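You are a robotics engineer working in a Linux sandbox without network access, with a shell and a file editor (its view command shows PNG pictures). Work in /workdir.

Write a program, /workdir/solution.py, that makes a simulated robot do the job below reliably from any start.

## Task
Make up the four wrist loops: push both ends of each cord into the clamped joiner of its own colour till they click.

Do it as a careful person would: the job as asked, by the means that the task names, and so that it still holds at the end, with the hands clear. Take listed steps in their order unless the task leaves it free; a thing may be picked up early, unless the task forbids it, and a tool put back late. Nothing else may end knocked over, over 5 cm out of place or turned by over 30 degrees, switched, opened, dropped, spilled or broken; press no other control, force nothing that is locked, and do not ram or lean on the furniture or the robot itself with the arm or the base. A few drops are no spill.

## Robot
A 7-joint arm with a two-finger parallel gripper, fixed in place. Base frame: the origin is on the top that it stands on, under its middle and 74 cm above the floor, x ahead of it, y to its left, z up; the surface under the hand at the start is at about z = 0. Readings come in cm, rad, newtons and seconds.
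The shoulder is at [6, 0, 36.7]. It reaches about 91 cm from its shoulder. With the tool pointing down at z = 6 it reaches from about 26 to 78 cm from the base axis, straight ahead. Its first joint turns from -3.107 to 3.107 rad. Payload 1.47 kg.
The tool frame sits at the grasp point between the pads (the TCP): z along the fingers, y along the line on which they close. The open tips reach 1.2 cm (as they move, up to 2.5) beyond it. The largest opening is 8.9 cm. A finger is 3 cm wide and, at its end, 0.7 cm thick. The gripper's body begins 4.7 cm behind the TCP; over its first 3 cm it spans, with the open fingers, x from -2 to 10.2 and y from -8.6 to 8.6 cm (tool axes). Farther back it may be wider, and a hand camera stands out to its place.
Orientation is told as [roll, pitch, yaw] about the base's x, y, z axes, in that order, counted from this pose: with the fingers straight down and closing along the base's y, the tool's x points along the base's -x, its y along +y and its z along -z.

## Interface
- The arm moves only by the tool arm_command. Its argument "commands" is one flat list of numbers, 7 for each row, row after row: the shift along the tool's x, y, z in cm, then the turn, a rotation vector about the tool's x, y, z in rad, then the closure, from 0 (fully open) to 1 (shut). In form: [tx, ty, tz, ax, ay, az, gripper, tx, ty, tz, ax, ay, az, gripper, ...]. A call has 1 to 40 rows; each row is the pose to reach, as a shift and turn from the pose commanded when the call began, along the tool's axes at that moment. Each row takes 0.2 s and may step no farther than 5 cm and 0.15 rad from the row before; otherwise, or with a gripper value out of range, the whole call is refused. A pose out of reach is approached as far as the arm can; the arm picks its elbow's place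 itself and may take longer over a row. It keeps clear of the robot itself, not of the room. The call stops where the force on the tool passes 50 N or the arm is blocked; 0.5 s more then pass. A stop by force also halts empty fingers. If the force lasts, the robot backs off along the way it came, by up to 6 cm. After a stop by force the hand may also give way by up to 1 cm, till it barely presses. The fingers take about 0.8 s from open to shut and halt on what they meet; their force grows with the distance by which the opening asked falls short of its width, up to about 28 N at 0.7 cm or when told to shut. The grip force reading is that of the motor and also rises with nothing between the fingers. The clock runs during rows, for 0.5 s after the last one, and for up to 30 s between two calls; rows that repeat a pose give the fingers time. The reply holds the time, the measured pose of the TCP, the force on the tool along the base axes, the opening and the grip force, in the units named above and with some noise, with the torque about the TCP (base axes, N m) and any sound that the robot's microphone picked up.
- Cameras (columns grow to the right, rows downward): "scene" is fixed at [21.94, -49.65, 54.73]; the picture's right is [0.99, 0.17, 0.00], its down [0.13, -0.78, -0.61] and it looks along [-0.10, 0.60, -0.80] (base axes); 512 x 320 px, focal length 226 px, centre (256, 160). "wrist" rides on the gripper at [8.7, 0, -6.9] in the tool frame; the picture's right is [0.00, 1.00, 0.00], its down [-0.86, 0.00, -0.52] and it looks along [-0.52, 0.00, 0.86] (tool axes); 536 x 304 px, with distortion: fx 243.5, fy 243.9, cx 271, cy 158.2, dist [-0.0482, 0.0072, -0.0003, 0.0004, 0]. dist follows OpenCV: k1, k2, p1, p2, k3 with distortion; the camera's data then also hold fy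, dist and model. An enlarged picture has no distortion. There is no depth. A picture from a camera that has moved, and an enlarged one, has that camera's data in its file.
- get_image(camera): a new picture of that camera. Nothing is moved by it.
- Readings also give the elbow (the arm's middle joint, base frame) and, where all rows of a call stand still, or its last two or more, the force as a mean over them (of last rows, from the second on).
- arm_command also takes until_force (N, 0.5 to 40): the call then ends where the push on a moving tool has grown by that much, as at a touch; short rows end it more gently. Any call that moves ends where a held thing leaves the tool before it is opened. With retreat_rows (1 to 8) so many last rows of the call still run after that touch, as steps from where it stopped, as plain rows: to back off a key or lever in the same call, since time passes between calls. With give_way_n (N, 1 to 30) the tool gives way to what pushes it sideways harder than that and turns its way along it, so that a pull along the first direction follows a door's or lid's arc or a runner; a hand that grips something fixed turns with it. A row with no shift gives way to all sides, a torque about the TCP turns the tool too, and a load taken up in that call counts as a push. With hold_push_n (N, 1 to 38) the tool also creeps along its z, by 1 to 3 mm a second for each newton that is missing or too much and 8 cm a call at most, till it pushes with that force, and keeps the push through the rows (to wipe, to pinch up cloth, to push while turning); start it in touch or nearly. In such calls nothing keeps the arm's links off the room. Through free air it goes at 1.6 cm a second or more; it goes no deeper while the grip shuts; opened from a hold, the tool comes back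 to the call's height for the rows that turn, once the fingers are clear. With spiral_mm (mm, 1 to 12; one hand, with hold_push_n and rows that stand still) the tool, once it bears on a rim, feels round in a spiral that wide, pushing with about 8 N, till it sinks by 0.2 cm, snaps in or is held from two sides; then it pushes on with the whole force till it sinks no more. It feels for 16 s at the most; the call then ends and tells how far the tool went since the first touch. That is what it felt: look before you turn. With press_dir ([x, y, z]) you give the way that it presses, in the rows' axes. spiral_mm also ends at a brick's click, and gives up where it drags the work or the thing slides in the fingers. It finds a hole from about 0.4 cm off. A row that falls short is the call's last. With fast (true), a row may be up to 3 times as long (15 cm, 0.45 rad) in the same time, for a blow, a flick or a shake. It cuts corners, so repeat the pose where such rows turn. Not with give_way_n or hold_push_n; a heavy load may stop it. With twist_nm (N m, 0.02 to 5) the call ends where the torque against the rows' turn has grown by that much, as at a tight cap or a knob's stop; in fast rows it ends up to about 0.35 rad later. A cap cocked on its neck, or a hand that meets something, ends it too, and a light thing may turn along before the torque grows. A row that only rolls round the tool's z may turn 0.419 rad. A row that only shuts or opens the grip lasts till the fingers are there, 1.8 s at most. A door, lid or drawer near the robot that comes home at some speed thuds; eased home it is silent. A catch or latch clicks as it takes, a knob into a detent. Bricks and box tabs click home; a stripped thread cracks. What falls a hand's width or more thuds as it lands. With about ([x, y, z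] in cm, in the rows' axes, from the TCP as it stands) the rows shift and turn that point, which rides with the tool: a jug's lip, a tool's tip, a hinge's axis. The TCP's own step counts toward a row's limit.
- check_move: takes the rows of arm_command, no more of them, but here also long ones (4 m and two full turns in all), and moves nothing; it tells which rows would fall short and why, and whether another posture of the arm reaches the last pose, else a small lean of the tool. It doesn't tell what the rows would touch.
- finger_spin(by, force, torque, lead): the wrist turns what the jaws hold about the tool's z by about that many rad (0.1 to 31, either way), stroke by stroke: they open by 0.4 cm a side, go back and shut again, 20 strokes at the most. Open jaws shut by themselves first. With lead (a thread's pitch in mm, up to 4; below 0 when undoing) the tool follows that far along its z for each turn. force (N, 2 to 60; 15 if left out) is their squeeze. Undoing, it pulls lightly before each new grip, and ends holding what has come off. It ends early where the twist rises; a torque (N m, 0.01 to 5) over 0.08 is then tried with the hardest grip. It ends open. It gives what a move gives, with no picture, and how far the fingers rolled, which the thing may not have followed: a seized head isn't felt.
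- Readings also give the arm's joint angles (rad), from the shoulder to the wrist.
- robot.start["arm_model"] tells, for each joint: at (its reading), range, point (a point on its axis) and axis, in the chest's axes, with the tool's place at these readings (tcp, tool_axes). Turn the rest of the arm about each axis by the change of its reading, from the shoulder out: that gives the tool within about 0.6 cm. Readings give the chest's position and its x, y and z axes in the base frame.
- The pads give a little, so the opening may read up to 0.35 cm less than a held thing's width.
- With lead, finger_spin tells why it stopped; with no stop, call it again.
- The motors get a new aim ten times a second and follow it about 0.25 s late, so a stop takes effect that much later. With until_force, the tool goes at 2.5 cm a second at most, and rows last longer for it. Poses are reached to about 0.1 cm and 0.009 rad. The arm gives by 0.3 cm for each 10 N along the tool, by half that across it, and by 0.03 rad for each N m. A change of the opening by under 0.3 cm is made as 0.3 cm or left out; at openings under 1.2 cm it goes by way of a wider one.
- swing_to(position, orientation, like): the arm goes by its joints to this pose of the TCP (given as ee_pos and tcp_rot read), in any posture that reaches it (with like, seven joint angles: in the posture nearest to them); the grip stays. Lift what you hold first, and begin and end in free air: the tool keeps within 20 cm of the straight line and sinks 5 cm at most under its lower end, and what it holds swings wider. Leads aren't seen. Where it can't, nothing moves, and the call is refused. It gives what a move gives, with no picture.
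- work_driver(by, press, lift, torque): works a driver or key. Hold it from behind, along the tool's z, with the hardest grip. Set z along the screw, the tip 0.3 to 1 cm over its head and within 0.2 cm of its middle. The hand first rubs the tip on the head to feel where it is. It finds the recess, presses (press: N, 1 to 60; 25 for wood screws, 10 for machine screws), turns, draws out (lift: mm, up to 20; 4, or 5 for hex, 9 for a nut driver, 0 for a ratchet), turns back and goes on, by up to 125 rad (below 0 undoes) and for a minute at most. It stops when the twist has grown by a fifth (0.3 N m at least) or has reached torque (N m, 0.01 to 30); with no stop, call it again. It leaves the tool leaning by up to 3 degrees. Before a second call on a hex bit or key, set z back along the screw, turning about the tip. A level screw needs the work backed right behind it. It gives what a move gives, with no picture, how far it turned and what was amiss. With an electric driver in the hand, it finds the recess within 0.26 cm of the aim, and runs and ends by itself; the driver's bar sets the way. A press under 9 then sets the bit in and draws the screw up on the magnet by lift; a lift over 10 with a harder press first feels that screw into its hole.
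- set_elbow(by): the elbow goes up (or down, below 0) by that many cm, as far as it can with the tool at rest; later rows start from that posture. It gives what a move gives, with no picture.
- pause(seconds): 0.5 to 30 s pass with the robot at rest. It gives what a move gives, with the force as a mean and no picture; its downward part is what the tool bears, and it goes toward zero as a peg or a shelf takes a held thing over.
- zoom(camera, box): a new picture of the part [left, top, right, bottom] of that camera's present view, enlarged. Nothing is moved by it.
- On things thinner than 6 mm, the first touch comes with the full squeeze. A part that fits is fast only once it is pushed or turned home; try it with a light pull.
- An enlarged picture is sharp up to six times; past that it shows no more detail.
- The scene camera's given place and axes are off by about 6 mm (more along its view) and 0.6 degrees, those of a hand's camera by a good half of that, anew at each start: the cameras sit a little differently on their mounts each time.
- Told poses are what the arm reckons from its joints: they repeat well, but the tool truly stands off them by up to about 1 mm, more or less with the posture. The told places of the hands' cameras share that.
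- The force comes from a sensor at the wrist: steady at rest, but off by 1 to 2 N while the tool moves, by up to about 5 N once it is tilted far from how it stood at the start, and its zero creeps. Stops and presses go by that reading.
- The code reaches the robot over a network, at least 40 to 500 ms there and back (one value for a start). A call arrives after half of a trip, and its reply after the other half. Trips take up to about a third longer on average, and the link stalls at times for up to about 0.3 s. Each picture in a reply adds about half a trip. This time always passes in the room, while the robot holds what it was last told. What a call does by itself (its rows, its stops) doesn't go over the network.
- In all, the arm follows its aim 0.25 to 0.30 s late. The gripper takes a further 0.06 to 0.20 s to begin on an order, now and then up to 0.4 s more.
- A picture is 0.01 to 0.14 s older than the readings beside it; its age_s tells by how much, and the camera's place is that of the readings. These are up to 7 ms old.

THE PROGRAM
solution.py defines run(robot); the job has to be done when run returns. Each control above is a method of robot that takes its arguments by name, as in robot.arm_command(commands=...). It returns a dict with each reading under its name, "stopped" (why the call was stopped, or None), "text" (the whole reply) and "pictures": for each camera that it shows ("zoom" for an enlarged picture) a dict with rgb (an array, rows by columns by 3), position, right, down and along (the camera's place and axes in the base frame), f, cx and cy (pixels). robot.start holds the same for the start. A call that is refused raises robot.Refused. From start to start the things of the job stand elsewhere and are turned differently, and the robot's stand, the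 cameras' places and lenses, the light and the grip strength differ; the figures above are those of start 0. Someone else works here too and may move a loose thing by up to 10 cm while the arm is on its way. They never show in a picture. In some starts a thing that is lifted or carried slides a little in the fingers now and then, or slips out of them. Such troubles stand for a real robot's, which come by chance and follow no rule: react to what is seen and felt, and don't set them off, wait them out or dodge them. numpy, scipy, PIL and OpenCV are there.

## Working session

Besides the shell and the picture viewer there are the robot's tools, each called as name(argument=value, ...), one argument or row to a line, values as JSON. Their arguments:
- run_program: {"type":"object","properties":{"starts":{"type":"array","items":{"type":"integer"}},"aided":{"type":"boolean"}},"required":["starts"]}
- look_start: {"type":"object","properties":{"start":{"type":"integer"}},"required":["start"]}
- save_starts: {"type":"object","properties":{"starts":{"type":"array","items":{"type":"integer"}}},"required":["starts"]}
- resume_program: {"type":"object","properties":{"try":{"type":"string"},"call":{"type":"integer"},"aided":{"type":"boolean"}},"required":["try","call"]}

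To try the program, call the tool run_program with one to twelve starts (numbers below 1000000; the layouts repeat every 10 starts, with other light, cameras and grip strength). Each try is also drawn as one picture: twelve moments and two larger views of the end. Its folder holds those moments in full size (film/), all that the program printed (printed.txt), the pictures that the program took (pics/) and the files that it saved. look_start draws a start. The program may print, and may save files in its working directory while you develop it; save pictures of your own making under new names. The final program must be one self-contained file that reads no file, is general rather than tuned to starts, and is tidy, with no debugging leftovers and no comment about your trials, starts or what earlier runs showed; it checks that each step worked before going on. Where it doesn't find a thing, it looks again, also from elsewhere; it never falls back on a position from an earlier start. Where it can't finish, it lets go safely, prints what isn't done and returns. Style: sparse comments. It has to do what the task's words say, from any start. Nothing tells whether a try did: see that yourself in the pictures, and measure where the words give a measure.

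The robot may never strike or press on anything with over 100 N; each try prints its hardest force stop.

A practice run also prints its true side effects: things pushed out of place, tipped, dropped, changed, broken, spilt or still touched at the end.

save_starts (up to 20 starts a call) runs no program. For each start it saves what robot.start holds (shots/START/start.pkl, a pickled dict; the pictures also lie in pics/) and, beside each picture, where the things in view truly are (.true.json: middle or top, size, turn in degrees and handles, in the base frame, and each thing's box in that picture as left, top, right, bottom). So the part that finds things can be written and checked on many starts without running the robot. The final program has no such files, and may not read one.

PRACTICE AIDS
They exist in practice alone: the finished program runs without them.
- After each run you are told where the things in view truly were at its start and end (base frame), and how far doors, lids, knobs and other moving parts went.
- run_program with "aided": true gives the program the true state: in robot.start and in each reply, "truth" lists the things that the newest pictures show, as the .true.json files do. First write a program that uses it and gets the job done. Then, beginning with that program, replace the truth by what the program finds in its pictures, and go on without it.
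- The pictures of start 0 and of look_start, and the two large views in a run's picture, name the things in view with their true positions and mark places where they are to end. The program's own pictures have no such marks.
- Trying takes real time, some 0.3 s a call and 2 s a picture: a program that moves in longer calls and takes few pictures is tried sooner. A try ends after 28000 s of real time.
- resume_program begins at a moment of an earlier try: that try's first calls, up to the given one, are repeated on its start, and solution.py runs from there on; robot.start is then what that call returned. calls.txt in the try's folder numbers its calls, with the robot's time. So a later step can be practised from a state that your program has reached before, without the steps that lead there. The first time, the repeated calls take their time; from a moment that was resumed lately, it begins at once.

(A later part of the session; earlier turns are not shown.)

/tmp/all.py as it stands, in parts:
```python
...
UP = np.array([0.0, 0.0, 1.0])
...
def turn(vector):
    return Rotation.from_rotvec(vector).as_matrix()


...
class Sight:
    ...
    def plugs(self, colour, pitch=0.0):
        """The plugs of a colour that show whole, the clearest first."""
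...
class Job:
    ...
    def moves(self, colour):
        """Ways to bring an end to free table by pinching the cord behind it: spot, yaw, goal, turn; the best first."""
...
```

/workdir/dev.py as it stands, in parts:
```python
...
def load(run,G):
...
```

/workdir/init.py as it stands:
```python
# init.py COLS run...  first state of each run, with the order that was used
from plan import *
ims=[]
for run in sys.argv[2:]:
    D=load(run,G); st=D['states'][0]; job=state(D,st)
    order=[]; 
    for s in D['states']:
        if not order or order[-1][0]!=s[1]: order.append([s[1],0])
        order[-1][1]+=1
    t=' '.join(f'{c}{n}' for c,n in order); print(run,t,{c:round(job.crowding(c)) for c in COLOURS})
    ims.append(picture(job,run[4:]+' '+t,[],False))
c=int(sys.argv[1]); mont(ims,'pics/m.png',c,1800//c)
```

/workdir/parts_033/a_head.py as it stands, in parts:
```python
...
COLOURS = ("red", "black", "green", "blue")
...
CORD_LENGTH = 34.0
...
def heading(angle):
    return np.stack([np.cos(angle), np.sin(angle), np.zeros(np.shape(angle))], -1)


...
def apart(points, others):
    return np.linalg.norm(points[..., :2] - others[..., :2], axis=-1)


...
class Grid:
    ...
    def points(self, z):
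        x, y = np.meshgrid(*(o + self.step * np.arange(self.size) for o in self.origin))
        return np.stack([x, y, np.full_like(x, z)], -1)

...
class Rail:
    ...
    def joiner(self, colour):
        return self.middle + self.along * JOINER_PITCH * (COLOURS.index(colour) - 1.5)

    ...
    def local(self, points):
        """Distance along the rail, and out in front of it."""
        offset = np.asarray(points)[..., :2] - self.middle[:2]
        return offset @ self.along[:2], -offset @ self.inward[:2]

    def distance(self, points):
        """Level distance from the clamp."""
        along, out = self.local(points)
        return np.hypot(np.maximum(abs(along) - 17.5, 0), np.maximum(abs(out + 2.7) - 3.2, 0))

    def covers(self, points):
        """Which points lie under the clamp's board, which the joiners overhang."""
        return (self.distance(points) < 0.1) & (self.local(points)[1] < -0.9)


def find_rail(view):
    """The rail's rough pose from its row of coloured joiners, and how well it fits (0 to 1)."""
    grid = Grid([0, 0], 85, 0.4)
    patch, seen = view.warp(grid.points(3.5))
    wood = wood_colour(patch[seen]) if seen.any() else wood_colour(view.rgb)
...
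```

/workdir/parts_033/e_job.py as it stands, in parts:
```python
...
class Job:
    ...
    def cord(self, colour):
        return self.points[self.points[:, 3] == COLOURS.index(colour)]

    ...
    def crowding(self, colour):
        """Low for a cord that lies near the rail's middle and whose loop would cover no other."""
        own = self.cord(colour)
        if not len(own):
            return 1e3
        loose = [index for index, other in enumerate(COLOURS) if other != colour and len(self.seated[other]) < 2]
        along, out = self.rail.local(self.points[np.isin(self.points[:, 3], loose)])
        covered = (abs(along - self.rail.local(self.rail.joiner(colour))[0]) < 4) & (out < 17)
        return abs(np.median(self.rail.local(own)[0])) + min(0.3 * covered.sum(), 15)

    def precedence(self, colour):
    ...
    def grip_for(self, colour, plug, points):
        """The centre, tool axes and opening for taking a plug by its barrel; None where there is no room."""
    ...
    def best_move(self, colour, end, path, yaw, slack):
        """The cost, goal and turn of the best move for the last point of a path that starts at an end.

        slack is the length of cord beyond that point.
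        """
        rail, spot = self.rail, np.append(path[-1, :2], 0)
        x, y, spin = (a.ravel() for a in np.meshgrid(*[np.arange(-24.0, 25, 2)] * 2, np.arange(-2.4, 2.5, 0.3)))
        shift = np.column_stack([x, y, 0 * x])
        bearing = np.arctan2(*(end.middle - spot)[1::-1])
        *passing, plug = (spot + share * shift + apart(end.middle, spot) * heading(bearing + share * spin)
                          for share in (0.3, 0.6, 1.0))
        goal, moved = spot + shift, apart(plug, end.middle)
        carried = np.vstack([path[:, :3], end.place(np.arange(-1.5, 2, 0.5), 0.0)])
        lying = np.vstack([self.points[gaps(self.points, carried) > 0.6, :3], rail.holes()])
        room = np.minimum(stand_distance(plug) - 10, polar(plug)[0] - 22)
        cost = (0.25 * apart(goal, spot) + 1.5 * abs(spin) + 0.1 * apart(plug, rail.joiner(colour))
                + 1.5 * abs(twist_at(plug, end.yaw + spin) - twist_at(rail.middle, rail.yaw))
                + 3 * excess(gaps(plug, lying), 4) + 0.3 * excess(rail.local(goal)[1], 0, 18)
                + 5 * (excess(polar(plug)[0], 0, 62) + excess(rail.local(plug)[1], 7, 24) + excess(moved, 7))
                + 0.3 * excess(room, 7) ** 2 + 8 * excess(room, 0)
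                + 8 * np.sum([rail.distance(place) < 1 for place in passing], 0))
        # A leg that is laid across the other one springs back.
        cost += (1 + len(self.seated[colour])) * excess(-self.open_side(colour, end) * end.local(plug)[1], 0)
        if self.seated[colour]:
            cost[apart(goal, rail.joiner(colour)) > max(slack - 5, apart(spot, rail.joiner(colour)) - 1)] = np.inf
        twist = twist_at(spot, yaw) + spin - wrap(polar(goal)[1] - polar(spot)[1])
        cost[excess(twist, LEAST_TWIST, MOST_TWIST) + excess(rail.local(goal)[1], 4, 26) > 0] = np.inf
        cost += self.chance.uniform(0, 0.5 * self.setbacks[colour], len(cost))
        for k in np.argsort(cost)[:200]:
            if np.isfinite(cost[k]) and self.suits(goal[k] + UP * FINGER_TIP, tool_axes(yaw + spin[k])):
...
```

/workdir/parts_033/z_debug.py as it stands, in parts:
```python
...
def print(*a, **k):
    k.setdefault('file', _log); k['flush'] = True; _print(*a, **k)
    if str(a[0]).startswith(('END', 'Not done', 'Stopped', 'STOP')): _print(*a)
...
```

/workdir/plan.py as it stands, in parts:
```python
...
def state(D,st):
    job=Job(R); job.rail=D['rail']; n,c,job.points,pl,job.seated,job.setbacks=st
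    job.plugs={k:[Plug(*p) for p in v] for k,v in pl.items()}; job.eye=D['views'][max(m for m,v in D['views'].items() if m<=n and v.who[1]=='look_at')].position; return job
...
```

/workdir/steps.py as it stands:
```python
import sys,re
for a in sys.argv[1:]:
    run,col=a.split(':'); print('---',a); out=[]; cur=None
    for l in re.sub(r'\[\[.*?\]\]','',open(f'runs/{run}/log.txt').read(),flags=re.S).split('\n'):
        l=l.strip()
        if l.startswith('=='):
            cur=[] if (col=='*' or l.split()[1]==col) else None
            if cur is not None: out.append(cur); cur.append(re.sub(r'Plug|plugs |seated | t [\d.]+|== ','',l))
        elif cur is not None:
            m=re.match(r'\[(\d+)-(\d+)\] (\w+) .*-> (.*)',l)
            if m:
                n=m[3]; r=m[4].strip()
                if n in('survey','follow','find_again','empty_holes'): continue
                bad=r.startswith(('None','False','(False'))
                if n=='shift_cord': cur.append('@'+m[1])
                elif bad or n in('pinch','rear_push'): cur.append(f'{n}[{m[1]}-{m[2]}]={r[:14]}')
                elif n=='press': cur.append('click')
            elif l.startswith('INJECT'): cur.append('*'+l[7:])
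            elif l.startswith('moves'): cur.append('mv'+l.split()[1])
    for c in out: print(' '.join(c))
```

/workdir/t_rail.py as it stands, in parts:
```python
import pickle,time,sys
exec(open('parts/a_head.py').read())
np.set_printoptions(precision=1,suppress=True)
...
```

View /workdir/pics/m.png

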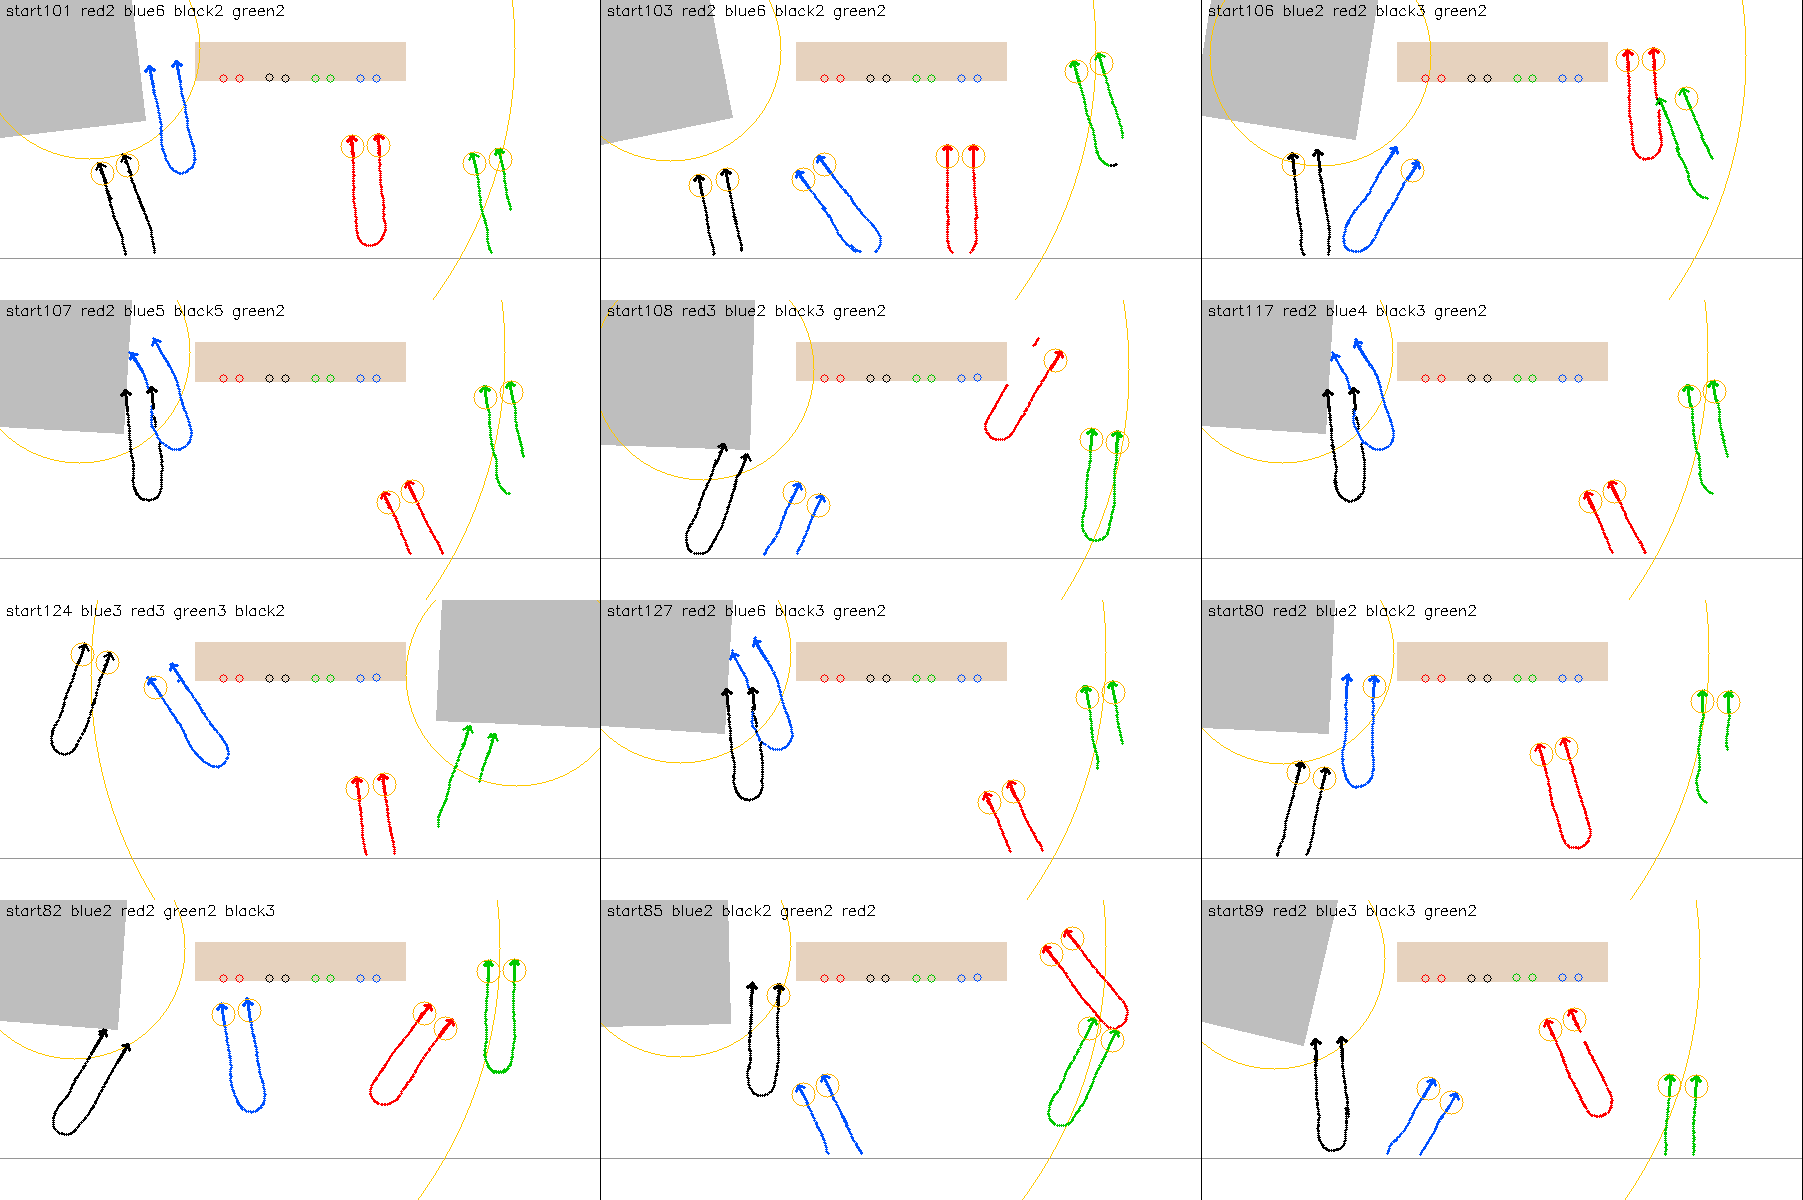

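```bash
cd /workdir && python3 plan2.py 6 033_start101:blue 033_start103:blue 033_start127:blue 033_start107:blue; python3 steps.py 033_start101:blue 033_start103:blue 033_start127:blue 032_start81:blue 032_start91:blue 032_start83:blue 032_start93:blue
```

```text
--- 033_start101:blue
blue [] ((20.16 -5.58 92) (15.78 -5.79 93)) pts 144 mv15 pinch[133-140]=True @129
blue [] ((22.90 -13.45 93) (31.50 -15.89 74)) pts 150 mv36 pinch[164-171]=True @157
blue [] ((34.53 -15.81 67) (24.24 -14.92 102)) pts 140 click
blue [1] ((24.55 -10.60 136)) pts 164 mv11 pinch[238-245]=True @234
blue [1] ((24.48 -10.67 141)) pts 92 mv17 pinch[261-271]=True @257
blue [1] ((24.18 -12.46 151)) pts 98 click
--- 033_start103:blue
blue [] ((23.29 -25.62 117) (27.46 -23.55 116)) pts 154 mv65 pinch[139-146]=True @130
blue [] ((22.20 -21.71 108) (32.19 -21.15 82)) pts 144 grip_plug[167-168]=None
blue [] ((32.14 -21.11 85) (22.18 -21.74 109)) pts 156 grip_plug[183-184]=None
blue [] ((22.15 -21.73 109) (32.11 -21.12 84)) pts 152 mv37 pinch[202-212]=True @198
blue [] ((23.13 -21.23 128) (40.64 -19.76 65)) pts 161 click
blue [1] ((40.11 -24.08 147)) pts 151 click
--- 033_start127:blue
blue [] ((15.51 -1.05 124) (19.19 1.33 123)) pts 143 mv34 pinch[133-141]=True @129
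blue [] ((27.71 -10.15 122) (21.60 -12.82 142)) pts 171 mv31 pinch[164-174]=True @156
blue [] ((28.66 -9.85 116) (21.60 -12.76 144)) pts 161 mv33 pinch[195-205]=True @191
blue [] ((21.81 -12.97 142)) pts 141 mv72 pinch[225-235]=True @221
blue [] ((30.35 -11.03 134) (39.44 -9.94 85)) pts 153 click
blue [1] ((32.34 -14.09 156)) pts 154 click
--- 032_start81:blue
blue [] ((20.21 -5.52 93) (15.74 -5.77 93)) pts 146 mv13 pinch[134-144]=True @130
blue [] ((35.26 -15.68 74) (23.67 -15.52 110)) pts 152 click
blue [1] ((34.75 -24.49 171)) pts 96 click
--- 032_start91:blue
blue [] ((20.28 -5.54 93) (15.80 -5.67 93)) pts 158 mv13 pinch[132-142]=True @124
blue [] ((34.30 -15.27 82) (23.65 -15.55 110)) pts 153 click
blue [1] ((36.78 -18.92 147)) pts 104 click
--- 032_start83:blue
blue [] ((21.89 -26.53 125) (27.34 -23.63 117)) pts 155 mv53 pinch[140-148]=True @135
blue [] ((20.79 -23.90 123)) pts 152 mv58 pinch[184-191]=True @180
blue [] ((21.85 -23.15 127) (41.46 -23.45 49)) pts 168 click
blue [1] ((36.08 -26.04 161)) pts 149 click
--- 032_start93:blue
blue [] ((23.52 -25.58 116) (27.53 -23.75 116)) pts 164 mv67 pinch[141-151]=True @133
blue [] ((22.78 -21.19 107) (36.41 -21.98 63)) pts 150 click
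blue [1] ((35.79 -25.75 160)) pts 142 click
```

View /workdir/pics/m.png

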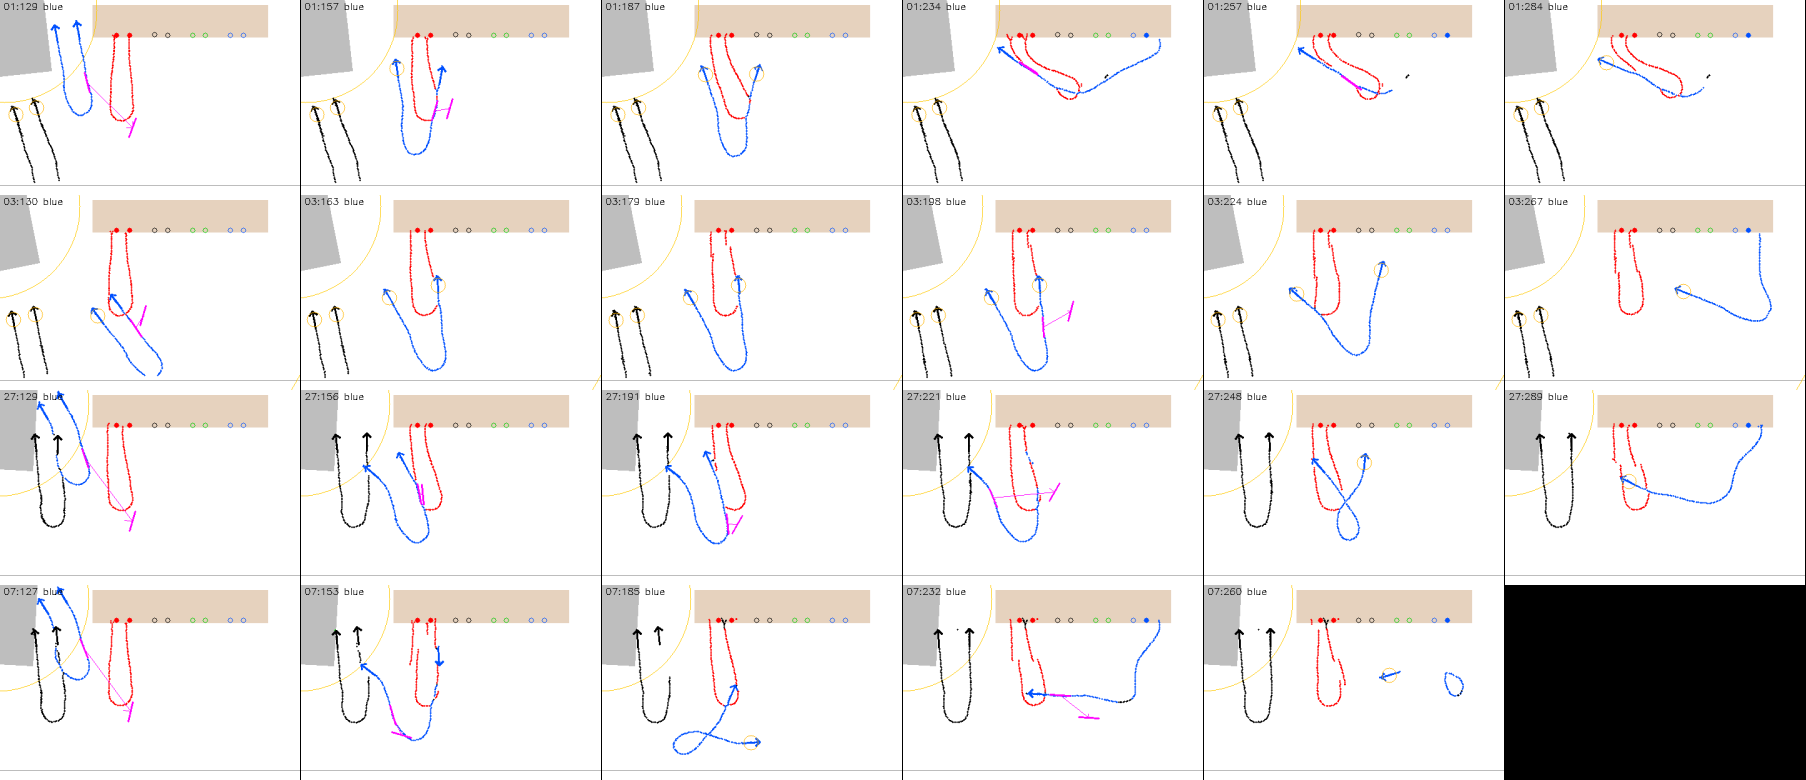

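```bash
cd /workdir && cat ed.py && python3 - <<'E'
from ed import *
import re
def rep(f,a,b):
    s=open(f).read(); assert s.count(a)==1,(s.count(a),a); open(f,'w').write(s.replace(a,b))
rep('parts/a_head.py','''        return (self.distance(points) < 0.1) & (self.local(points)[1] < -0.9)
''','''        return (self.distance(points) < 0.1) & (self.local(points)[1] < -0.9)

    def by_loop(self, colour, points, half_width):
        """Which points lie on the strip before a joiner where its finished loop hangs."""
        along, out = self.local(points)
        return (abs(along - self.local(self.joiner(colour))[0]) < half_width) & (out < CORD_LENGTH / 2)
''')
rep('parts/e_job.py','''        """Low for a cord that lies near the rail's middle and whose loop would cover no other."""
        own = self.cord(colour)
        if not len(own):
            return 1e3
        loose = [index for index, other in enumerate(COLOURS) if other != colour and len(self.seated[other]) < 2]
        along, out = self.rail.local(self.points[np.isin(self.points[:, 3], loose)])
        covered = (abs(along - self.rail.local(self.rail.joiner(colour))[0]) < 4) & (out < 17)
        return abs(np.median(self.rail.local(own)[0])) + min(0.3 * covered.sum(), 15)
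''','''        """Low for a cord that lies near the rail's middle and whose loop would be in no other's way."""
        own, hindered = self.cord(colour), 0
        if not len(own):
            return 1e3
        for other in COLOURS:
            if other != colour and len(self.seated[other]) < 2:
                handy = any(self.grip_for(other, plug, self.points) for plug in self.plugs[other])
                hindered += self.rail.by_loop(colour, self.cord(other), 4 if handy else 14).sum()
        return abs(np.median(self.rail.local(own)[0])) + min(0.3 * hindered, 15)
''')
rep('parts/e_job.py','''        *passing, plug = (spot + share * shift + apart(end.middle, spot) * heading(bearing + share * spin)
                          for share in (0.3, 0.6, 1.0))
        goal, moved = spot + shift, apart(plug, end.middle)
''','''        way = np.array([spot + share * shift + apart(end.middle, spot) * heading(bearing + share * spin)
                        for share in (0.2, 0.4, 0.6, 0.8, 1.0)])
        goal, plug, moved = spot + shift, way[-1], apart(way[-1], end.middle)
''')
rep('parts/e_job.py','''                + 8 * np.sum([rail.distance(place) < 1 for place in passing], 0))
''','''                + 5 * np.sum(rail.distance(way) < 1, 0))
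        # A plug that is swept sideways across a loop may thread it.
        for other in COLOURS:
            if other != colour and self.seated[other]:
                cost += 25 * np.any(rail.by_loop(other, way, 3.5) & (abs(end.local(way)[1]) > 2), 0)
''')
E
python3 init.py 3 $(ls runs | grep ^033) ; python3 first.py 3 033_start101:blue 033_start103:blue 033_start127:blue 033_start127:black 033_start106:black 033_start108:black 033_start124:green 033_start82:black 033_start89:black
```

```text
def sub(s,a,b):
    assert s.count(a)==1,(s.count(a),a); return s.replace(a,b)
def cut(s,a,b,new):
    i=s.index(a); j=s.index(b,i) if b else len(s); return s[:i]+new+s[j:]
033_start101 red2 blue6 black2 green2 {'red': 27, 'black': 33, 'green': 31, 'blue': 36}
033_start103 red2 blue6 black2 green2 {'red': 15, 'black': 29, 'green': 39, 'blue': 23}
033_start106 blue2 red2 black3 green2 {'red': 26, 'black': 31, 'green': 31, 'blue': 21}
033_start107 red2 blue5 black5 green2 {'red': 33, 'black': 27, 'green': 33, 'blue': 22}
033_start108 red3 blue2 black3 green2 {'red': 20, 'black': 31, 'green': 32, 'blue': 26}
033_start117 red2 blue4 black3 green2 {'red': 33, 'black': 27, 'green': 33, 'blue': 22}
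033_start124 blue3 red3 green3 black2 {'red': 29, 'black': 37, 'green': 27, 'blue': 21}
033_start127 red2 blue6 black3 green2 {'red': 33, 'black': 27, 'green': 33, 'blue': 22}
033_start80 red2 blue2 black2 green2 {'red': 11, 'black': 33, 'green': 42, 'blue': 35}
033_start82 blue2 red2 green2 black3 {'red': 33, 'black': 44, 'green': 32, 'blue': 16}
033_start85 blue2 black2 green2 red2 {'red': 33, 'black': 25, 'green': 29, 'blue': 12}
033_start89 red2 blue3 black3 green2 {'red': 14, 'black': 28, 'green': 30, 'blue': 28}
033_start101:blue [-31, 36]
01:129 blue blue 15 0.2s [(array([ 20.94, -16.05,   0.  ]), np.float64(4.871065171557017), array([ 10.94, -26.05,   0.  ]), np.float64(-1.8000000000000003))]
033_start103:blue [33, -28]
03:130 blue blue 39 0.4s [(array([ 29.85, -28.5 ,   0.  ]), np.float64(8.301375691090719), array([ 41.85, -32.5 ,   0.  ]), np.float64(-1.3322676295501878e-15))]
033_start127:blue [32, -28]
27:129 blue blue 68 0.7s [(array([23.73, -8.05,  0.  ]), np.float64(5.104512425261088), array([ 25.73, -28.05,   0.  ]), np.float64(-1.5000000000000004))]
033_start127:black [-19, 25]
27:336 black black 21 0.3s [(array([ 21.23, -16.44,   0.  ]), np.float64(4.774111839132853), array([ 19.23, -22.44,   0.  ]), np.float64(-1.5000000000000004))]
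033_start106:black [-28, 32]
06:223 black black 65 0.7s [(array([  9.76, -21.73,   0.  ]), np.float64(8.15671402612795), array([ 25.76, -25.73,   0.  ]), np.float64(-0.9000000000000008))]
033_start108:black [-15, 20]
08:265 black black 29 0.3s [(array([ 11.53, -19.81,   0.  ]), np.float64(7.550730291997091), array([ 29.53, -23.81,   0.  ]), np.float64(-0.30000000000000115))]
033_start124:green [-26, 30]
24:261 green green 41 0.4s [(array([ 25.61, -10.51,   0.  ]), np.float64(9.264560047780172), array([ 25.61, -10.51,   0.  ]), np.float64(2.0999999999999974))]
033_start82:black [-15, 20]
82:320 black black 32 0.4s [(array([ 13.23, -20.98,   0.  ]), np.float64(7.427006963883535), array([ 25.23, -24.98,   0.  ]), np.float64(-0.30000000000000115))]
033_start89:black [-23, 28]
89:243 black black 35 0.4s [(array([ 21.82, -16.32,   0.  ]), np.float64(5.040820391970225), array([ 27.82, -18.32,   0.  ]), np.float64(-0.600000000000001))]
```

View /workdir/pics/m.png

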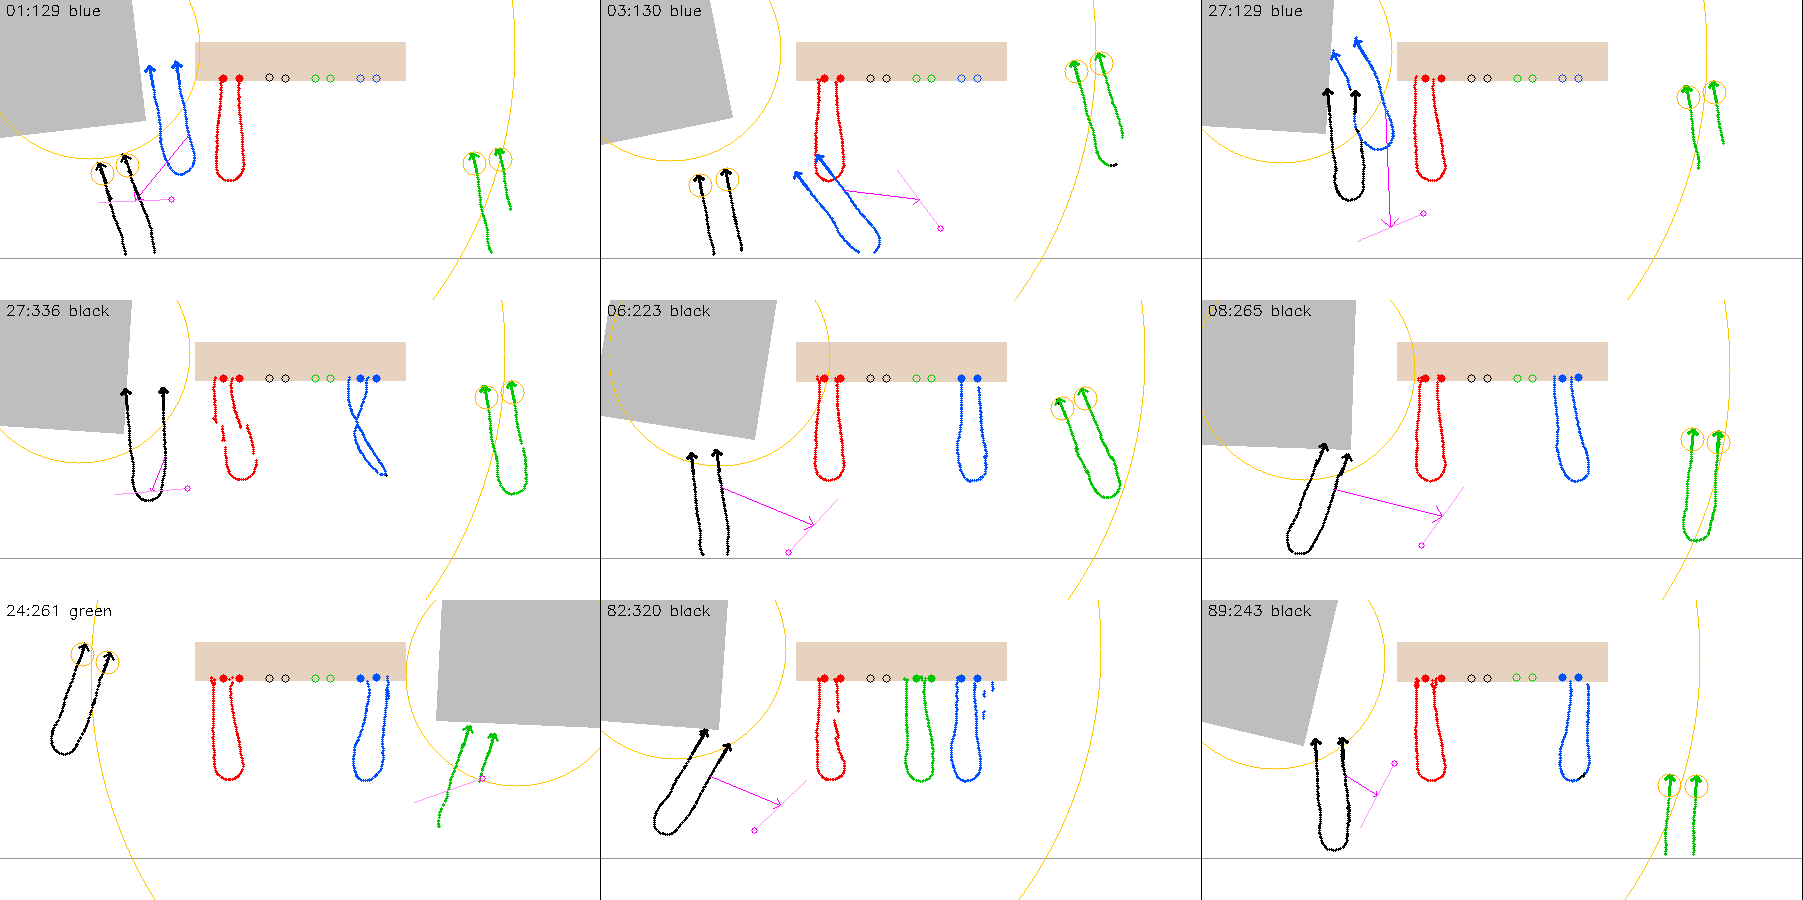

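```bash
cd /workdir && cat > t_tmp.py <<'E'
from plan import *
for run,col in (('033_start103','blue'),('033_start101','blue')):
    D=load(run,G); st=[s for s in D['states'] if s[1]==col][0]; job=state(D,st); L=lambda p:np.round(job.rail.local(p),1).tolist()
    bm=job.best_move
    def spy(colour,end,path,yaw,slack):
        r=bm(colour,end,path,yaw,slack); spot=np.append(path[-1,:2],0)
        plug=r[1]+turn(UP*r[2])@(end.middle-spot)
        rows.append((round(r[0],1),'end',L(end.middle),'len',path[-1,3],'spot',L(spot),'goal',L(r[1]),round(r[2],1),'plug',L(plug))); return r
    rows=[]; job.best_move=spy; job.moves(col)
    for r in sorted(rows)[:14]: print(*r)
    print()
E
python3 t_tmp.py
```

```text
6.6 end [-12.8, 14.3] len 12.5 spot [-4.6, 25.0] goal [6.4, 18.7] -1.2 plug [13.4, 7.2]
6.7 end [-12.8, 14.3] len 11.5 spot [-5.2, 24.2] goal [10.1, 19.1] -0.9 plug [13.2, 7.0]
6.8 end [-12.8, 14.3] len 8.5 spot [-7.2, 22.0] goal [10.1, 16.5] -0.9 plug [12.6, 7.4]
6.8 end [-12.8, 14.3] len 9.5 spot [-6.5, 22.7] goal [10.7, 17.3] -0.9 plug [13.5, 7.1]
6.8 end [-12.8, 14.3] len 10.5 spot [-5.9, 23.5] goal [7.1, 16.8] -1.2 plug [13.1, 7.1]
6.8 end [-12.8, 14.3] len 13.5 spot [-4.0, 25.8] goal [2.7, 18.4] -1.5 plug [13.6, 8.8]
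6.8 end [-12.8, 14.3] len 13.5 spot [-4.0, 25.8] goal [2.7, 18.4] -1.5 plug [13.6, 8.8]
7.1 end [-12.8, 14.3] len 6.5 spot [-8.3, 20.3] goal [0.3, 22.7] -0.6 plug [0.0, 15.2]
7.1 end [-12.8, 14.3] len 6.5 spot [-8.3, 20.3] goal [0.3, 22.7] -0.6 plug [0.0, 15.2]
7.3 end [-12.8, 14.3] len 7.5 spot [-7.8, 21.1] goal [11.5, 15.3] -0.9 plug [13.7, 7.1]
7.3 end [-12.8, 14.3] len 7.5 spot [-7.8, 21.1] goal [11.5, 15.3] -0.9 plug [13.7, 7.1]
7.4 end [-12.8, 14.3] len 4.5 spot [-9.5, 18.7] goal [3.1, 20.3] -0.0 plug [-0.2, 15.9]
7.4 end [-12.8, 14.3] len 5.5 spot [-8.9, 19.5] goal [10.8, 15.6] -0.9 plug [12.4, 9.3]
7.4 end [-12.8, 14.3] len 5.5 spot [-8.9, 19.5] goal [10.8, 15.6] -0.9 plug [12.4, 9.3]

11.4 end [-20.4, -0.9] len 19.5 spot [-21.6, 14.9] goal [-32.9, 22.2] -1.5 plug [-17.1, 22.3]
11.9 end [-24.7, -0.2] len 11.5 spot [-22.9, 12.1] goal [-32.2, 19.2] -2.1 plug [-20.6, 23.8]
11.9 end [-20.4, -0.9] len 9.5 spot [-18.5, 9.4] goal [-27.4, 20.5] -1.8 plug [-16.9, 21.0]
11.9 end [-20.4, -0.9] len 9.5 spot [-18.5, 9.4] goal [-27.4, 20.5] -1.8 plug [-16.9, 21.0]
12.1 end [-20.4, -0.9] len 10.5 spot [-18.2, 10.4] goal [-26.9, 23.4] -1.5 plug [-15.8, 20.5]
12.2 end [-24.7, -0.2] len 10.5 spot [-23.1, 11.2] goal [-30.5, 18.0] -2.1 plug [-19.8, 22.4]
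12.2 end [-24.7, -0.2] len 14.5 spot [-21.7, 14.9] goal [-35.4, 18.4] -2.1 plug [-20.8, 23.3]
12.2 end [-20.4, -0.9] len 12.5 spot [-17.7, 12.3] goal [-28.5, 23.6] -1.5 plug [-15.6, 19.9]
12.2 end [-20.4, -0.9] len 12.5 spot [-17.7, 12.3] goal [-28.5, 23.6] -1.5 plug [-15.6, 19.9]
12.5 end [-24.7, -0.2] len 12.5 spot [-22.5, 13.1] goal [-32.1, 18.1] -2.1 plug [-19.5, 23.0]
12.5 end [-24.7, -0.2] len 13.5 spot [-22.1, 14.0] goal [-33.9, 17.3] -2.1 plug [-20.3, 22.2]
12.8 end [-20.4, -0.9] len 11.5 spot [-17.9, 11.4] goal [-28.6, 24.6] -1.5 plug [-16.5, 21.3]
12.8 end [-20.4, -0.9] len 11.5 spot [-17.9, 11.4] goal [-28.6, 24.6] -1.5 plug [-16.5, 21.3]
12.9 end [-20.4, -0.9] len 13.5 spot [-17.6, 13.3] goal [-30.5, 24.8] -1.5 plug [-16.5, 21.0]
```

```bash
cd /workdir && cat >> ed.py <<'E'
def rep(f,a,b):
    f='parts/'+f; s=open(f).read(); assert s.count(a)==1,(s.count(a),a); open(f,'w').write(s.replace(a,b))
E
python3 - <<'E'
from ed import *
rep('a_head.py','(out < CORD_LENGTH / 2)','(out < CORD_LENGTH / 2 + 1)')
rep('e_job.py','for share in (0.2, 0.4, 0.6, 0.8, 1.0)])','for share in np.linspace(0, 1, 9)[1:]])')
rep('e_job.py','+ 5 * np.sum(rail.distance(way) < 1, 0))','+ 3 * np.sum(rail.distance(way) < 1, 0))')
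E
python3 t_tmp.py | head -5; python3 init.py 3 $(ls runs | grep ^033) ; python3 first.py 3 033_start101:blue 033_start103:blue 033_start127:black 033_start106:black 033_start108:black 033_start89:black >/dev/null; sh build.sh
```

```text
8.3 end [-12.8, 14.3] len 5.5 spot [-8.9, 19.5] goal [6.0, 22.7] -0.9 plug [7.7, 16.4]
8.3 end [-12.8, 14.3] len 5.5 spot [-8.9, 19.5] goal [6.0, 22.7] -0.9 plug [7.7, 16.4]
8.4 end [-12.8, 14.3] len 4.5 spot [-9.5, 18.7] goal [7.4, 21.5] -0.6 plug [7.1, 16.0]
8.5 end [-12.8, 14.3] len 7.5 spot [-7.8, 21.1] goal [5.2, 24.7] -0.9 plug [7.4, 16.5]
8.5 end [-12.8, 14.3] len 7.5 spot [-7.8, 21.1] goal [5.2, 24.7] -0.9 plug [7.4, 16.5]
033_start101 red2 blue6 black2 green2 {'red': 27, 'black': 33, 'green': 31, 'blue': 36}
033_start103 red2 blue6 black2 green2 {'red': 17, 'black': 29, 'green': 39, 'blue': 25}
033_start106 blue2 red2 black3 green2 {'red': 26, 'black': 31, 'green': 31, 'blue': 21}
033_start107 red2 blue5 black5 green2 {'red': 33, 'black': 27, 'green': 33, 'blue': 22}
033_start108 red3 blue2 black3 green2 {'red': 20, 'black': 31, 'green': 32, 'blue': 26}
033_start117 red2 blue4 black3 green2 {'red': 33, 'black': 27, 'green': 33, 'blue': 22}
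033_start124 blue3 red3 green3 black2 {'red': 29, 'black': 37, 'green': 27, 'blue': 24}
033_start127 red2 blue6 black3 green2 {'red': 33, 'black': 27, 'green': 33, 'blue': 22}
033_start80 red2 blue2 black2 green2 {'red': 11, 'black': 33, 'green': 42, 'blue': 38}
033_start82 blue2 red2 green2 black3 {'red': 33, 'black': 46, 'green': 32, 'blue': 17}
033_start85 blue2 black2 green2 red2 {'red': 34, 'black': 25, 'green': 29, 'blue': 12}
033_start89 red2 blue3 black3 green2 {'red': 15, 'black': 28, 'green': 30, 'blue': 28}
```

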